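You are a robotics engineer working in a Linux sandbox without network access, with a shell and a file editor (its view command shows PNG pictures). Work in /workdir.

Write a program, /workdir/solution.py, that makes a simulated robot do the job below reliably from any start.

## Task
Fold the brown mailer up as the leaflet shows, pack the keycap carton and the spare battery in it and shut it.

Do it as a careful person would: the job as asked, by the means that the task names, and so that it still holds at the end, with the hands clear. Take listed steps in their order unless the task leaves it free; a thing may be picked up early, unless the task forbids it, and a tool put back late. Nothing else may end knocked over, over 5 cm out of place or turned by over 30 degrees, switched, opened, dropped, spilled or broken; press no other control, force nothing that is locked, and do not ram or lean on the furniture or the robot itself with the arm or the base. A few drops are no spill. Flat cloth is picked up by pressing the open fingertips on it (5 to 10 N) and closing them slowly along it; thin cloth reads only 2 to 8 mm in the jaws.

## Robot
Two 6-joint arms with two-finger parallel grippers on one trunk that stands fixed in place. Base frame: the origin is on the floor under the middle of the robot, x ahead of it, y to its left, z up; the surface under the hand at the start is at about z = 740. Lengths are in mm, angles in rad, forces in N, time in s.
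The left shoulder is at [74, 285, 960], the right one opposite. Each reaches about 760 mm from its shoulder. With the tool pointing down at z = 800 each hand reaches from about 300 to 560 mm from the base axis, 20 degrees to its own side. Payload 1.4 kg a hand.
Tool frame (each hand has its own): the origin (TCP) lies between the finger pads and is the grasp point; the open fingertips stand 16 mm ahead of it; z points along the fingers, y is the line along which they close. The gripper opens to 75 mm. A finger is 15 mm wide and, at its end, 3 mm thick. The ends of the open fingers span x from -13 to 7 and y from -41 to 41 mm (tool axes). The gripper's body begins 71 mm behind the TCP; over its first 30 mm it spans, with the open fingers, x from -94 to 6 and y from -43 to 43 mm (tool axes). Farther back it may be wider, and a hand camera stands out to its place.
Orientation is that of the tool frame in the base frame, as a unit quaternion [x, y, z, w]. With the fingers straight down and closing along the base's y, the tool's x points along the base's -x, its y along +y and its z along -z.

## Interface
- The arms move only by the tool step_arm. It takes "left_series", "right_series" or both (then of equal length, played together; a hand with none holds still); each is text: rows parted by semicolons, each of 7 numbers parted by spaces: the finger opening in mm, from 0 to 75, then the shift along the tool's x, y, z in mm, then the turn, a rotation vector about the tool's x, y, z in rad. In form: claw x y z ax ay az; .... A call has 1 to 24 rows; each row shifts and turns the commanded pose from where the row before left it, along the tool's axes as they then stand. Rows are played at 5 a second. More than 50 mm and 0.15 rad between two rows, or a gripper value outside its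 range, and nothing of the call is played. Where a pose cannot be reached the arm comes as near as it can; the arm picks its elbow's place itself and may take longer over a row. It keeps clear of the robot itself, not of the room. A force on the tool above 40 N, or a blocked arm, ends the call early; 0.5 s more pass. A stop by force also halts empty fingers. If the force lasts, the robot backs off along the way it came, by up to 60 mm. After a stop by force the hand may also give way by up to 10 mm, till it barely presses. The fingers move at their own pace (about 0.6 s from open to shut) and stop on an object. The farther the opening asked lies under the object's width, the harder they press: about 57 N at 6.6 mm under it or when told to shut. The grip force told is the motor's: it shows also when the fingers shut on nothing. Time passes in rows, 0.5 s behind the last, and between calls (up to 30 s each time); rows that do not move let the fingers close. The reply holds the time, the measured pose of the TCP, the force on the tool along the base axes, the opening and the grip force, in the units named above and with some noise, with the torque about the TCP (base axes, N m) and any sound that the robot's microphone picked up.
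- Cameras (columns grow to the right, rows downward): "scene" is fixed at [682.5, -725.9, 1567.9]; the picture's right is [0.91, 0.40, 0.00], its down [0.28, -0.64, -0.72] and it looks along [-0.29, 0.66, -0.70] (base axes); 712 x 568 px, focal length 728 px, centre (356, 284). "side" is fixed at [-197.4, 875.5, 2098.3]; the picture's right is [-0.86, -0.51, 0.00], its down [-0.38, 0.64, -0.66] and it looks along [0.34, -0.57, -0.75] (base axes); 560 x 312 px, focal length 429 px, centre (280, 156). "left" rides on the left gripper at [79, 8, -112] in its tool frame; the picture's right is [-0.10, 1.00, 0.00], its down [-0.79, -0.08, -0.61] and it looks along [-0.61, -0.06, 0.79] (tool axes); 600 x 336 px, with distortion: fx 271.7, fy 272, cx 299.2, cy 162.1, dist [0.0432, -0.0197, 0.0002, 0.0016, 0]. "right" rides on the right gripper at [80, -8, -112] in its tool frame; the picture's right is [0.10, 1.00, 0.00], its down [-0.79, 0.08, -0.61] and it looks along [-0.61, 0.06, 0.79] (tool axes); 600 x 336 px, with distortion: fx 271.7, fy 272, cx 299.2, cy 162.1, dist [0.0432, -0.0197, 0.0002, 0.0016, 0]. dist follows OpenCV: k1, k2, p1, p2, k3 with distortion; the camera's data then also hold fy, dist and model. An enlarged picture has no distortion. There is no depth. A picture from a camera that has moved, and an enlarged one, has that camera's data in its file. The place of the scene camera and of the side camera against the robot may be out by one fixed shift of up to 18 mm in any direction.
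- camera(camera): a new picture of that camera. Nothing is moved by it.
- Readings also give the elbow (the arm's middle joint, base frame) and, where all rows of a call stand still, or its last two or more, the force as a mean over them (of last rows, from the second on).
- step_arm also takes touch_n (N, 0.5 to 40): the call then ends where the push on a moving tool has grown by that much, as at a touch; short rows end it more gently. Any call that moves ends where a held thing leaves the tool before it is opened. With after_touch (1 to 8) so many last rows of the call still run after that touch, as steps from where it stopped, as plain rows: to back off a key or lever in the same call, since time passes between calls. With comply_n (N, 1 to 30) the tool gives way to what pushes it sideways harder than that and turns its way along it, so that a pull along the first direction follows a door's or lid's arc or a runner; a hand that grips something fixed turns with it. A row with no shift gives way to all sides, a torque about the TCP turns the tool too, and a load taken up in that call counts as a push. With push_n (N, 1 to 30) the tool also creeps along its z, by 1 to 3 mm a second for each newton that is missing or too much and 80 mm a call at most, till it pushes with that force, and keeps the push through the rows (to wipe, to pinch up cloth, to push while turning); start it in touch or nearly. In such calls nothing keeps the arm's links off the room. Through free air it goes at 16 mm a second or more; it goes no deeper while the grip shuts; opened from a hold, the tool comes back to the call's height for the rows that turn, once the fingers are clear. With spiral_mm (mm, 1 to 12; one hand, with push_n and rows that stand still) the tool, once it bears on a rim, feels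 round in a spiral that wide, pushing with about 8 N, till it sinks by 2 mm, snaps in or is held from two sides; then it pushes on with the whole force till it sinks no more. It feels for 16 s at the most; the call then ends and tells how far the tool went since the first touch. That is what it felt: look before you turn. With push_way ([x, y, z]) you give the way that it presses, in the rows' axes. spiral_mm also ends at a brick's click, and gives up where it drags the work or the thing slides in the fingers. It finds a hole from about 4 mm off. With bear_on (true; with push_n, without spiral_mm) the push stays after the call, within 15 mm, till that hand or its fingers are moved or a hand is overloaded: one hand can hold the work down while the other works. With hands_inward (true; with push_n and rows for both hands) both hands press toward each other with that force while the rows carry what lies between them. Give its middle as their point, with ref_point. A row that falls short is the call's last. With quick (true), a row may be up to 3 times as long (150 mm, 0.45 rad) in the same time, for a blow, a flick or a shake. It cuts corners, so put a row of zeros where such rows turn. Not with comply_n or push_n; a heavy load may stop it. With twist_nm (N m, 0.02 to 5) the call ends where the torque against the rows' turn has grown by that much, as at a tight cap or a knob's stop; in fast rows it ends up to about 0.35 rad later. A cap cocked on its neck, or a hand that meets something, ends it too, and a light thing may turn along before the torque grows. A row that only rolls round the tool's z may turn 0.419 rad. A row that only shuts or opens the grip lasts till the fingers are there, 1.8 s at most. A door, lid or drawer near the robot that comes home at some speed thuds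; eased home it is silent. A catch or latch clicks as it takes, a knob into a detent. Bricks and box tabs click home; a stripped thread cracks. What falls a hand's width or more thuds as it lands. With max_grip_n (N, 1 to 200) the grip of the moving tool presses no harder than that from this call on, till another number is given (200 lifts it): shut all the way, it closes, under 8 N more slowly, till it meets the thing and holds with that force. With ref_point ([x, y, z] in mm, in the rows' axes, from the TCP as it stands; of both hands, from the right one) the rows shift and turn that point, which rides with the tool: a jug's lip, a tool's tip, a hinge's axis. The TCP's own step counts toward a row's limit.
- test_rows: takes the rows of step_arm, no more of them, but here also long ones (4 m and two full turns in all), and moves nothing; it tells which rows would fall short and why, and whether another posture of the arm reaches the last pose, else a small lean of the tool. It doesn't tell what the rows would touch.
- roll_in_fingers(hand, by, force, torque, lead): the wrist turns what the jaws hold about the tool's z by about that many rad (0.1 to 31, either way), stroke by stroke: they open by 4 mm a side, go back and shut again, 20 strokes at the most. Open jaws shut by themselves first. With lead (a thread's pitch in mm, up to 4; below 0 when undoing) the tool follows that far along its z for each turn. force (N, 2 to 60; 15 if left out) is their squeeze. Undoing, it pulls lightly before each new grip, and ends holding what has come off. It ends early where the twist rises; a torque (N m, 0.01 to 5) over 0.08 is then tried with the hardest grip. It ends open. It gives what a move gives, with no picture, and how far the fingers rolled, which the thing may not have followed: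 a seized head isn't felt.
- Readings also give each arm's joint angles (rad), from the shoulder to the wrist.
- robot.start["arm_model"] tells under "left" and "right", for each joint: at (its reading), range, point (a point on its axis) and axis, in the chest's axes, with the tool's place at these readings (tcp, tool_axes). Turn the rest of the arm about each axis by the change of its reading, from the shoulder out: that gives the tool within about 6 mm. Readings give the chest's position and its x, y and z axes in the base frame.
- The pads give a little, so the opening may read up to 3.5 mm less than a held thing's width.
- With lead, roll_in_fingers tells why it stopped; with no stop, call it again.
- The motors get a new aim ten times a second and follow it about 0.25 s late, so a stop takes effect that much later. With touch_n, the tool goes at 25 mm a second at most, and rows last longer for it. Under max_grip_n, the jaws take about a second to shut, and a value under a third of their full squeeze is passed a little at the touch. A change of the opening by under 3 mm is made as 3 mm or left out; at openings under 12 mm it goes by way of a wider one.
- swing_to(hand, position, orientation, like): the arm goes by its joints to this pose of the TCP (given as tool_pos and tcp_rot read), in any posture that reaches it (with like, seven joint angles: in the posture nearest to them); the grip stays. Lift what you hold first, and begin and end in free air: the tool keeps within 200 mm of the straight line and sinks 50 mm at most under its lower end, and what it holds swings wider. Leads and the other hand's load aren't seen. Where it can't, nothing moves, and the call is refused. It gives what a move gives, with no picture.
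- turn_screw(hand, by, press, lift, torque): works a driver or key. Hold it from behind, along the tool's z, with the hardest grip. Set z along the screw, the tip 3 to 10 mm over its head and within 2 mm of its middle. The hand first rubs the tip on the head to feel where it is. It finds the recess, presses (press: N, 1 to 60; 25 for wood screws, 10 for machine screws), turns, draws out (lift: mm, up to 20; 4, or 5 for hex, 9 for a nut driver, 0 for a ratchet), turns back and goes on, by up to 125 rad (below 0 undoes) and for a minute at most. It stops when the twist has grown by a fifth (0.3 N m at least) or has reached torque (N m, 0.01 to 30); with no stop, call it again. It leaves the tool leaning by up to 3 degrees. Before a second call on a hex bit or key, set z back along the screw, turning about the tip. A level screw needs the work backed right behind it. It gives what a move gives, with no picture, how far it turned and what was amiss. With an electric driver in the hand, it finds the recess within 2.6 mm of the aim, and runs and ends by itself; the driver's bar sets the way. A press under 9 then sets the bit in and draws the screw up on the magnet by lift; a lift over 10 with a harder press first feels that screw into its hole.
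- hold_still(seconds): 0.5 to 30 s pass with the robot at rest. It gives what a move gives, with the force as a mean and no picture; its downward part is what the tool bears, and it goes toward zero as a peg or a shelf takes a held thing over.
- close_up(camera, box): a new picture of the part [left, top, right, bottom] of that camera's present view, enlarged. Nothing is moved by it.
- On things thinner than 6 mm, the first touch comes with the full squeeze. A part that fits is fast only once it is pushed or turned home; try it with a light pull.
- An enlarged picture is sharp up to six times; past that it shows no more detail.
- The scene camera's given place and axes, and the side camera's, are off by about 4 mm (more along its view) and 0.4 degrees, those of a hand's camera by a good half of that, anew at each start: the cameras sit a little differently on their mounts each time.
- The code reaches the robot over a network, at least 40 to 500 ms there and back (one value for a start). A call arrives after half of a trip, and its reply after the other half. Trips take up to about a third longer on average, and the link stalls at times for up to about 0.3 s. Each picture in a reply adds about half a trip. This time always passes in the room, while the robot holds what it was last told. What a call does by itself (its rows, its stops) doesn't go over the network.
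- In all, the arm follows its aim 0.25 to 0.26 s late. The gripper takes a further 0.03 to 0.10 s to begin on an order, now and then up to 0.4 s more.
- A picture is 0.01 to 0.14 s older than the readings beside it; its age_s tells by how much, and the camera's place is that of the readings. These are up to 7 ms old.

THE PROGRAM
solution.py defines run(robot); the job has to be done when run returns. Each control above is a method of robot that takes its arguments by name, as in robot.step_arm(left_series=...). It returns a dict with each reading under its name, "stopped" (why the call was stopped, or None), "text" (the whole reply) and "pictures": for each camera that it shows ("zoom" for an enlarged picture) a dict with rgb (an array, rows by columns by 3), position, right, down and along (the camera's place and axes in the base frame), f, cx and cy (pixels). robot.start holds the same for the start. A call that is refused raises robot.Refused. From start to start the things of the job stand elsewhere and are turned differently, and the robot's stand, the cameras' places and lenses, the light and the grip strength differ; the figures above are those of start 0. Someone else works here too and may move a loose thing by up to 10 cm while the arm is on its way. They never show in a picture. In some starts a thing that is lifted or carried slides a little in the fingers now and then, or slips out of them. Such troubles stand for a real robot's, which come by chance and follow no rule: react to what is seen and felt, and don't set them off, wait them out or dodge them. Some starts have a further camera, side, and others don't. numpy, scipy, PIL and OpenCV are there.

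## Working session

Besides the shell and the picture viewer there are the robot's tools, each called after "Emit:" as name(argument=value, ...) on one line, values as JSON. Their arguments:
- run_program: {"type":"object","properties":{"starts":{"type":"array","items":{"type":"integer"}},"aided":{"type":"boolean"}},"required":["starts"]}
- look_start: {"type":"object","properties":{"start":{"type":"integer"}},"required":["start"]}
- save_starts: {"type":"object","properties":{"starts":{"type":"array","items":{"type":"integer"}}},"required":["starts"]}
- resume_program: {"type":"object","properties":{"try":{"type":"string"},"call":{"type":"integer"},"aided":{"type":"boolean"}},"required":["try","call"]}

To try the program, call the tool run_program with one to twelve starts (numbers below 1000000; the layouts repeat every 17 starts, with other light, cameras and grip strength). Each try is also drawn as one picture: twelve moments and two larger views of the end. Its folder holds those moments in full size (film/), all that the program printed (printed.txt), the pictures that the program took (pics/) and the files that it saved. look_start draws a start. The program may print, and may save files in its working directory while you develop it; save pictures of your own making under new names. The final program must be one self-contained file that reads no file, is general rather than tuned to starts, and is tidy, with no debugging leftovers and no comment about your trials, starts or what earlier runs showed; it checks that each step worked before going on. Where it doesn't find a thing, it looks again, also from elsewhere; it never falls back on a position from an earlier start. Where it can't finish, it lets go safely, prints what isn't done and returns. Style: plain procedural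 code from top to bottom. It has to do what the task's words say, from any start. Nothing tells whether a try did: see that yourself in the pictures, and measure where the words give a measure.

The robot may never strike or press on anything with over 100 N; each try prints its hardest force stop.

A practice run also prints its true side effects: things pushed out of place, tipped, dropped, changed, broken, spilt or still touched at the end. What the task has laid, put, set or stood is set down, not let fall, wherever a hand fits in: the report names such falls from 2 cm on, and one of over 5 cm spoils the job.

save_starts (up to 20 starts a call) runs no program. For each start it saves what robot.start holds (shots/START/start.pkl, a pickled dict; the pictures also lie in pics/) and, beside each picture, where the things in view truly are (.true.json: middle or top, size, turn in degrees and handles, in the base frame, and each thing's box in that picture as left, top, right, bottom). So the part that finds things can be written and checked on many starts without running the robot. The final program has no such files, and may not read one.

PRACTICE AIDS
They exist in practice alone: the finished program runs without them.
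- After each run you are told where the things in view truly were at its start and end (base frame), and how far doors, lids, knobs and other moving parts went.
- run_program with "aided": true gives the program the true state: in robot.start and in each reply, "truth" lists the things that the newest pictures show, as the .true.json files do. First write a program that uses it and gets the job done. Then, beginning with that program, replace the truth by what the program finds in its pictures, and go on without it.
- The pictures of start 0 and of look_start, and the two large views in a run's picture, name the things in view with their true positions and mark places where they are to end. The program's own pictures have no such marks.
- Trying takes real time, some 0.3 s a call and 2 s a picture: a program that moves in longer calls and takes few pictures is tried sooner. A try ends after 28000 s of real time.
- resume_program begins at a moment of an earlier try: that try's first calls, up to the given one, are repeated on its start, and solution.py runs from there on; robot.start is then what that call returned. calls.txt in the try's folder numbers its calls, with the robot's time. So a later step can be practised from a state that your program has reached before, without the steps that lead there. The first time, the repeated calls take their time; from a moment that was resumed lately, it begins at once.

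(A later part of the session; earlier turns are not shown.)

View /workdir/pics/v.png

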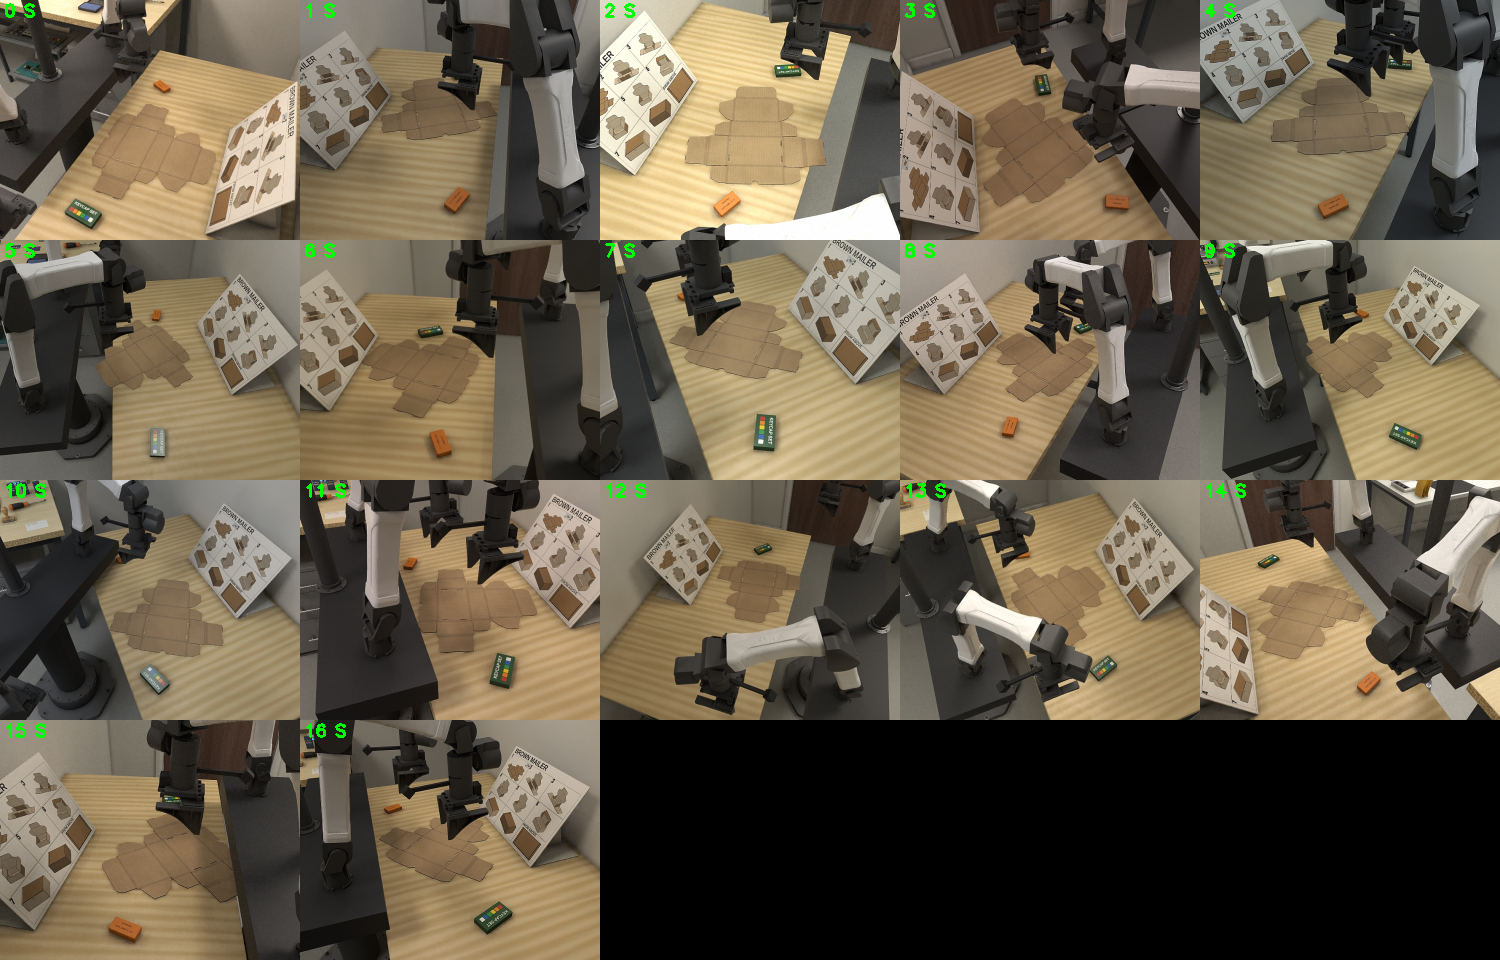

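```bash
cd /workdir; ls dev; wc -l dev/lib0.py dev/lib4.py dev/st0.py dev/box.py dev/steps.py dev/vis0.py dev/vis1.py; cat dev/lib0.py dev/lib4.py
```

```text
a1.py
a2.py
a3.py
a4.py
a5.py
a6.py
a7.py
b.sh
box.py
cal0.pkl
ck_back.pkl
ck_back1.pkl
ck_back2.pkl
ck_back3.pkl
ck_front.pkl
clear.py
dry.py
e1.py
e10.py
e11.py
e12.py
e13.py
e14.py
e15.py
e16.py
e17.py
e18.py
e19.py
e2.py
e20.py
e21.py
e22.py
e23.py
e24.py
e25.py
e26.py
e27.py
e3.py
e4.py
e5.py
e6.py
e7.py
e8.py
e9.py
lib0.py
lib1.py
lib2.py
lib3.py
lib4.py
off.py
p.sh
plan.py
show.py
st0.py
steps.py
steps_old.py
steps_truth.py
t1.py
t2.py
t3.py
var
vis0.py
vis1.py
  100 dev/lib0.py
  146 dev/lib4.py
    2 dev/st0.py
   27 dev/box.py
  225 dev/steps.py
   21 dev/vis0.py
   80 dev/vis1.py
  601 total
import numpy as np, pickle, time
from scipy.spatial.transform import Rotation as Rot
np.set_printoptions(precision=1, suppress=True, linewidth=200)
J = [0, 1, 3, 4, 5, 6]
HANDS = ("left", "right")
S = {"cmd": {}, "grip": {}, "log": []}
class Halt(Exception): pass
def unit(v):
    v = np.asarray(v, float); return v / np.linalg.norm(v)
def rot(v):
    v = np.asarray(v, float); a = np.linalg.norm(v)
    if a < 1e-12: return np.eye(3)
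    x, y, z = v / a
    K = np.array([[0, -z, y], [z, 0, -x], [-y, x, 0]])
    return np.eye(3) + np.sin(a) * K + (1 - np.cos(a)) * K @ K
def rotvec(R): return Rot.from_matrix(R).as_rotvec()
def frame(z, x=None, y=None):
    z = unit(z)
    if x is not None:
        x = unit(np.asarray(x, float) - z * np.dot(x, z)); y = np.cross(z, x)
    else:
        y = unit(np.asarray(y, float) - z * np.dot(y, z)); x = np.cross(y, z)
    return np.column_stack([x, y, z])
def load_arms(start):
    S["arm"] = {}
    for h in HANDS:
        m = start["arm_model"][h]; c = np.array(start["chest position"])
        A = np.array(m["tool_axes"]).T
        u, _, v = np.linalg.svd(A)
        S["arm"][h] = dict(at=np.array(m["at"])[J], lim=np.array(m["range"])[J] + [[0, 0], [0, 0], [.15, 0], [0, 0], [0, 0], [0, 0]], pt=np.array(m["point"])[J] + c,
                           ax=np.array([unit(m["axis"][j]) for j in J]), p=np.array(m["tcp"]) + c, R=u @ v)
def fk(h, q, full=False):
    a = S["arm"][h]; R = np.eye(3); t = np.zeros(3); pts = []; axs = []
    for i in range(6):
        pts.append(R @ a["pt"][i] + t); axs.append(R @ a["ax"][i])
        Q = rot(a["ax"][i] * (q[i] - a["at"][i]))
        t = t + R @ (a["pt"][i] - Q @ a["pt"][i]); R = R @ Q
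    p = R @ a["p"] + t
    if full: return p, R @ a["R"], np.array(pts), np.array(axs)
    return p, R @ a["R"]
def ik(h, p, R, q0, n=40):
    q = np.array(q0, float); lim = S["arm"][h]["lim"]
    for _ in range(n):
        pp, RR, pts, axs = fk(h, q, True)
        e = np.r_[p - pp, 200 * rotvec(R @ RR.T)]
        if np.linalg.norm(e) < 0.02: break
        Jm = np.vstack([np.cross(axs, pp - pts).T, 200 * axs.T])
        d = np.linalg.solve(Jm.T @ Jm + 20 * np.eye(6), Jm.T @ e)
        q = np.clip(q + d * min(1, 0.5 / max(np.abs(d).max(), 1e-9)), lim[:, 0], lim[:, 1])
    return q, np.linalg.norm(e)
def take(r):
    S["r"] = {**S.get("r", {}), **r}; return r
def pose(h):
    r = S["r"]; return np.array(r[h + "_tool_pos"]), Rot.from_quat(r[h + "_tcp_rot"]).as_matrix()
def joints(h): return np.array(S["r"][h + "_joint angles"])[J]
def begin(robot):
    S["robot"] = robot; take(robot.start)
    if "arm_model" in robot.start: load_arms(robot.start)
    for h in HANDS: S["cmd"][h] = pose(h); S["grip"][h] = 75.0
def line(a, b, mm=40, rad=0.12, n=None):
    v = rotvec(b[1] @ a[1].T)
    n = n or int(max(1, np.ceil(np.linalg.norm(b[0] - a[0]) / mm), np.ceil(np.linalg.norm(v) / rad)))
    return [(a[0] + (b[0] - a[0]) * k / n, rot(v * k / n) @ a[1]) for k in range(1, n + 1)]
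def play(paths, **kw):
    n = max(len(p) for p in paths.values())
    for s in range(0, n, 24):
        args = {}
        for h, path in paths.items():
            rows = []
            for k in range(s, min(n, s + 24)):
                w = path[min(k, len(path) - 1)]; p0, R0 = S["cmd"][h]
                if len(w) > 2: S["grip"][h] = w[2]
                d = R0.T @ (w[0] - p0); v = rotvec(R0.T @ w[1])
                rows.append("%.1f %.3f %.3f %.3f %.5f %.5f %.5f" % (S["grip"][h], *d, *v))
                S["cmd"][h] = (w[0], w[1])
            args[h + "_series"] = ";".join(rows)
        r = take(S["robot"].step_arm(**args, **kw))
        if r["stopped"] or "out of reach" in r["text"]:
            print("STOP", r["stopped"], [l for l in r["text"].split("\n") if "out of reach" in l])
            for h in paths: S["cmd"][h] = pose(h)
            if S.get("strict", True): raise Halt
            return False
    return True
def go(h, p, R, g=None, mm=40, rad=0.12, **kw):
    if g is not None: S["grip"][h] = g
    return play({h: line(S["cmd"][h], (np.array(p, float), R), mm, rad)}, **kw)
def project(pic, P):
    d = np.asarray(P, float) - pic["position"]; z = d @ pic["along"]
    x = d @ pic["right"] / z; y = d @ pic["down"] / z
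    if "dist" in pic:
        k1, k2, p1, p2, k3 = pic["dist"]; r2 = x * x + y * y; s = 1 + r2 * (k1 + r2 * (k2 + r2 * k3))
        x, y = x * s + 2 * p1 * x * y + p2 * (r2 + 2 * x * x), y * s + p1 * (r2 + 2 * y * y) + 2 * p2 * x * y
    return np.stack([pic["cx"] + pic["f"] * x, pic["cy"] + pic.get("fy", pic["f"]) * y], -1)
def zoom_at(cam, P, half):
    pic = S["robot"].start["pictures"][cam]; u, v = project(pic, P)
    H, W = pic["rgb"].shape[:2]; s = half * pic["f"] / np.dot(np.asarray(P) - pic["position"], pic["along"])
    w, hh = s * W / H, s
    u = np.clip(u, w, W - w); v = np.clip(v, hh, H - hh)
    r = S["robot"].close_up(camera=cam, box=[float(u - w), float(v - hh), float(u + w), float(v + hh)])
    return r["pictures"]["zoom"]
KP = np.array([80., 80, 80, 10, 10, 10])
LAG = np.radians([0.3, 0.67, 0.6, 0.4, 0.43, 0.36])
TIP = np.array([0., 0, 16])
ZERO = np.zeros(3)
X_, Y_, UP = np.eye(3)
def qread(h): return ik(h, *pose(h), joints(h))[0]
def qtrue(h): return qread(h) + S["off"][h]
def resync(h):
    S["q"][h] = qtrue(h); S["qc"][h] = S["q"][h].copy(); S["s"][h] = np.zeros(6); S["F"][h] = ZERO; S["cmd"][h] = pose(h)
def begin2(robot, off=None):
    begin(robot)
    S["off"] = {h: np.radians(off[k]) if off else np.zeros(6) for k, h in enumerate(HANDS)}
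    S["q"] = {}; S["qc"] = {}; S["s"] = {}; S["F"] = {}; S["film"] = []; S["sent"] = {}; S["side"] = 1; S["ang"] = {}
    for h in HANDS: resync(h)
def hand(role): return role if role in HANDS else HANDS[(S["side"] > 0) == (role == "work")]
def jac(h, q, at):
    p, R, pts, axs = fk(h, q, True)
    return np.cross(axs, (p + R @ at - pts) / 1000)
def axes(): return S["bR"] * [S["side"], 1, 1]
def way(p, R, g=None, at=TIP, F=ZERO, **more):
    B = axes(); D = np.array([1, S["side"], 1])
    return dict(p=S["bp"] + B @ np.asarray(p, float), R=B @ R * D, g=g, at=np.asarray(at, float) * D, F=B @ np.asarray(F, float), **more)
def unreachable(h, p, e, q):
    S["un"] = S.get("un", 0) + 1
    if S["un"] < 8: print("UNREACHABLE", h, axes().T @ (p - S["bp"]), round(e), np.round(q, 2).tolist())
    if e > 6 and "robot" in S: raise Halt
def steps(h, ways, mm, rad=0.11):
    out = []; q = S["q"][h]; F0 = S["F"][h]; g0 = S["grip"][h]
    for w in ways:
        g1 = g0 if w["g"] is None else w["g"]
        p0, R0 = fk(h, q); at0 = w["at"] + [0, np.sign(w["at"][1]) * (g0 - g1) / 2 * w.get("pad", 0), 0]; p0 = p0 + R0 @ at0; v = rotvec(w["R"] @ R0.T)
        n = w.get("n") or int(max(1, np.ceil(np.linalg.norm(w["p"] - p0) / w.get("mm", mm) - .05), np.ceil(np.linalg.norm(v) / rad), np.ceil(np.linalg.norm(w["F"] - F0) / 4), np.ceil(abs(g1 - g0) / 25)))
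        for k in range(1, n + 1):
            t = k / n; R = rot(v * t) @ R0; p = p0 + (w["p"] - p0) * t; F = F0 + (w["F"] - F0) * t; at = at0 + (w["at"] - at0) * t
            q, e = ik(h, p - R @ at, R, q)
            if e > 1 and (k == n or e > 6): unreachable(h, p, e, q)
            out.append((q, jac(h, q, at) @ F / KP, g0 + (g1 - g0) * t, F))
        F0 = w["F"]; g0 = g1
    return out
def run_steps(Q, **kw):
    n = max(len(s) for s in Q.values()); rows = {h: [] for h in Q}
    for k in range(n):
        new = {}
        for h, st in Q.items():
            q, dq, g, F = st[min(k, len(st) - 1)]; lim = S["arm"][h]["lim"]
            S["s"][h] = np.clip(S["s"][h] + (q + dq - S["qc"][h]) / 0.002, -1, 1)
            S["q"][h] = q; S["qc"][h] = q + dq; S["F"][h] = F
            S["sent"][h] = np.clip(q + dq + LAG * S["s"][h] - S["off"][h], lim[:, 0] + .01, lim[:, 1] - .01)
            new[h] = (rows[h][-1] if rows[h] else S["cmd"][h], fk(h, S["sent"][h]), g)
        m = max(len(line(a, b, 48, .145)) for a, b, g in new.values())
        for h, (a, b, g) in new.items(): rows[h] += [w + (g,) for w in line(a, b, n=m)]
    ok = play(rows, **kw)
    if not ok:
        for h in HANDS: resync(h)
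    return ok
def move(mm=30, opts={}, **ways):
    return run_steps({hand(r): steps(hand(r), w, mm) for r, w in ways.items()}, **opts)
def jsteps(h, q1, g=None):
    q0 = S["q"][h]; n = 1; g = S["grip"][h] if g is None else g
    while True:
        qs = [q0 + (q1 - q0) * k / n for k in range(n + 1)]; P = [fk(h, q) for q in qs]
        if all(np.linalg.norm(a[0] - b[0]) < 40 and np.linalg.norm(rotvec(a[1].T @ b[1])) < 0.125 for a, b in zip(P, P[1:])): return [(q, np.zeros(6), g, ZERO) for q in qs[1:]]
        n += 1
def seed(h, p):
    b = S["arm"][h]["pt"][0]; a = np.arctan2(p[1] - b[1], p[0] - b[0]) * S["arm"][h]["ax"][0][2]
    return np.array([a, .8, 1.5, .7, 1.57, 0])
def reach(h, w):
    return ik(h, w["p"] - w["R"] @ w["at"], w["R"], seed(h, w["p"]), 100)
def jmove(**T):
    Q = {}
    for r, w in T.items():
        h = hand(r); q, e = reach(h, w)
        if e > 1: unreachable(h, w["p"], e, q)
        Q[h] = jsteps(h, q, w["g"])
    return run_steps(Q)
def set_box(c, yaw):
    S["bp"] = np.array([c[0], c[1], 740.]); S["bR"] = rot([0, 0, np.radians(yaw)])
def where(role, at=TIP):
    h = hand(role); p, R = fk(h, qtrue(h)); return axes().T @ (p + R @ at - S["bp"])
def force(role, at=TIP):
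    h = hand(role)
    if h not in S["sent"]: return ZERO
    q = qread(h); w = 1 / (KP * LAG)
    return axes().T @ np.linalg.lstsq(jac(h, q, at) * w[:, None], KP * (S["sent"][h] - LAG * S["s"][h] - q) * w, rcond=None)[0]
def tilt(R, toward, deg): return rot(unit(np.cross(UP, toward)) * np.radians(deg)) @ R
def hdir(deg): return np.array([np.cos(np.radians(deg)), np.sin(np.radians(deg)), 0])
def down(xdir): return frame(-UP, xdir)
def lean(R, x, y):
    v = np.array([np.tan(np.radians(x)), np.tan(np.radians(y)), 0])
    return tilt(R, v, np.degrees(np.arctan(np.linalg.norm(v)))) if v.any() else R
def ori(roll, x=0, y=0): return lean(down(hdir(roll)), x, y)
def face(R, toward, off): return TIP + [0, np.sign(R[:, 1] @ toward) * off, 0]
def cs(a): return np.cos(np.radians(a)), np.sin(np.radians(a))
def wait(s): take(S["robot"].hold_still(seconds=s))
# ---- practice only
NAMES = {"front wall": "front", "back wall": "back", "lid": "lid", "tuck flap": "tuck"}
for k, w in (("L", "left"), ("R", "right")):
    NAMES.update({w + " front ear": "fear" + k, w + " back ear": "bear" + k, w + " lid wing": "wing" + k, w + " outer wall": "outer" + k, w + " wall top": "top" + k, w + " inner wall": "inner" + k})
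def truth(tag, cams=("work",), upd=True, half=130, at=TIP, quiet=False):
    T = {}
    for c in cams:
        if c in ("scene", "side"):
            pic = SCENE[c]
            P = S["bp"] + S["bR"] @ [0, 10, 60]; u, v = project(pic, P); H, W = pic["size"]
            s = half * pic["f"] / np.dot(P - pic["position"], pic["along"]); w = s * W / H
            u = np.clip(u, w, W - w); v = np.clip(v, s, H - s)
            r = S["robot"].close_up(camera=c, box=[float(u - w), float(v - s), float(u + w), float(v + s)]); im = r["pictures"]["zoom"]
        else:
            c = hand(c); r = S["robot"].camera(camera=c); im = r["pictures"][c]
        take(r); S["film"].append((tag, c, im, r.get("truth"), {h: (joints(h), pose(h), S["r"][h + "_grip_width"]) for h in HANDS}))
        for t in r.get("truth", []): T[t["name"]] = t
    b = T.get("brown mailer"); s = ""
    if b:
        y0 = np.degrees(np.arctan2(S["bR"][1, 0], S["bR"][0, 0]))
        s = "box %s %+.0f%s" % ((S["bR"].T @ (np.array(b["centre"]) + [*BIAS[:2], -1] - S["bp"])).round().astype(int), b["yaw"] + BIAS[2] - y0, " tilt %.0f" % b["tilt"] if b["tilt"] > .5 else "")
        if upd: set_box(np.array(b["centre"][:2]) + BIAS[:2], b["yaw"] + BIAS[2])
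    A = {NAMES.get(n[13:], n): t["now"] for n, t in sorted(T.items()) if "now" in t}; S["ang"].update(A); P = S.setdefault("shown", {}); A = {n: v for n, v in A.items() if abs(v - P.get(n, 0)) > 1}; P.update(A)
    save(S.get("calls", 0)); I = lambda v: " ".join("%.0f" % x for x in v)
    if not quiet: print("[%s t=%.0f #%d]" % (tag, S["r"]["t"], S.get("calls", 0)), s, " ".join("%s=%.0f" % a for a in A.items()), "| H %s (%s |%.0f|) W %s (%s)" % (I(where("hold")), I(force("hold")), np.linalg.norm(S["r"][hand("hold") + "_contact_force"]), I(where("work", at)), " ".join("%.1f" % x for x in force("work", at))))
    pickle.dump(S["film"], open("film.pkl", "wb"))
    return T
def expect(**a): pass
OFF0 = ([0.97,-0.68,1.08,-1.97,2.55,1.06], [-0.39,-0.53,1.06,-1.45,-0.13,1.37])
BIAS = np.array([1.5, -1.5, -.6])
class Counted:
    def __init__(s, r): s.r = r; s.start = r.start; s.Refused = r.Refused
    def __getattr__(s, n):
        f = getattr(s.r, n)
        def g(*a, **k):
            o = f(*a, **k); S["calls"] = S.get("calls", 0) + 1
            for l in o.get("text", "").split("\n"):
                if n in ("step_arm", "hold_still") and not l.startswith(("played all", "t:", "left_", "right_", "chest", "left joints", "right joints", "truth", "taken")): print("  #%d TEXT" % S["calls"], l[:260])
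            return o
        return g
def save(name):
    pickle.dump({k: v for k, v in S.items() if k not in ("robot", "film")}, open("ck_%s.pkl" % name, "wb"))
def load(robot, run, name):
    S.update(pickle.load(open(__import__("glob").glob("/workdir/runs/%03d_*" % run)[0] + "/ck_%s.pkl" % name, "rb"))); S["robot"] = Counted(robot); S["film"] = []
    d = [np.linalg.norm(np.array(robot.start[h + "_tool_pos"]) - pose(h)[0]).round(1) for h in HANDS]; take(robot.start)
    if max(d) > 2: print("resumed off", d)
def need(**k):
    for n, (lo, hi) in k.items():
        if not lo <= S["ang"].get(n, 0) <= hi: print("NEED", n); raise Halt
def run(robot):
    try: main(robot)
    except Halt: truth("halt", ("left", "right", "scene"))
```

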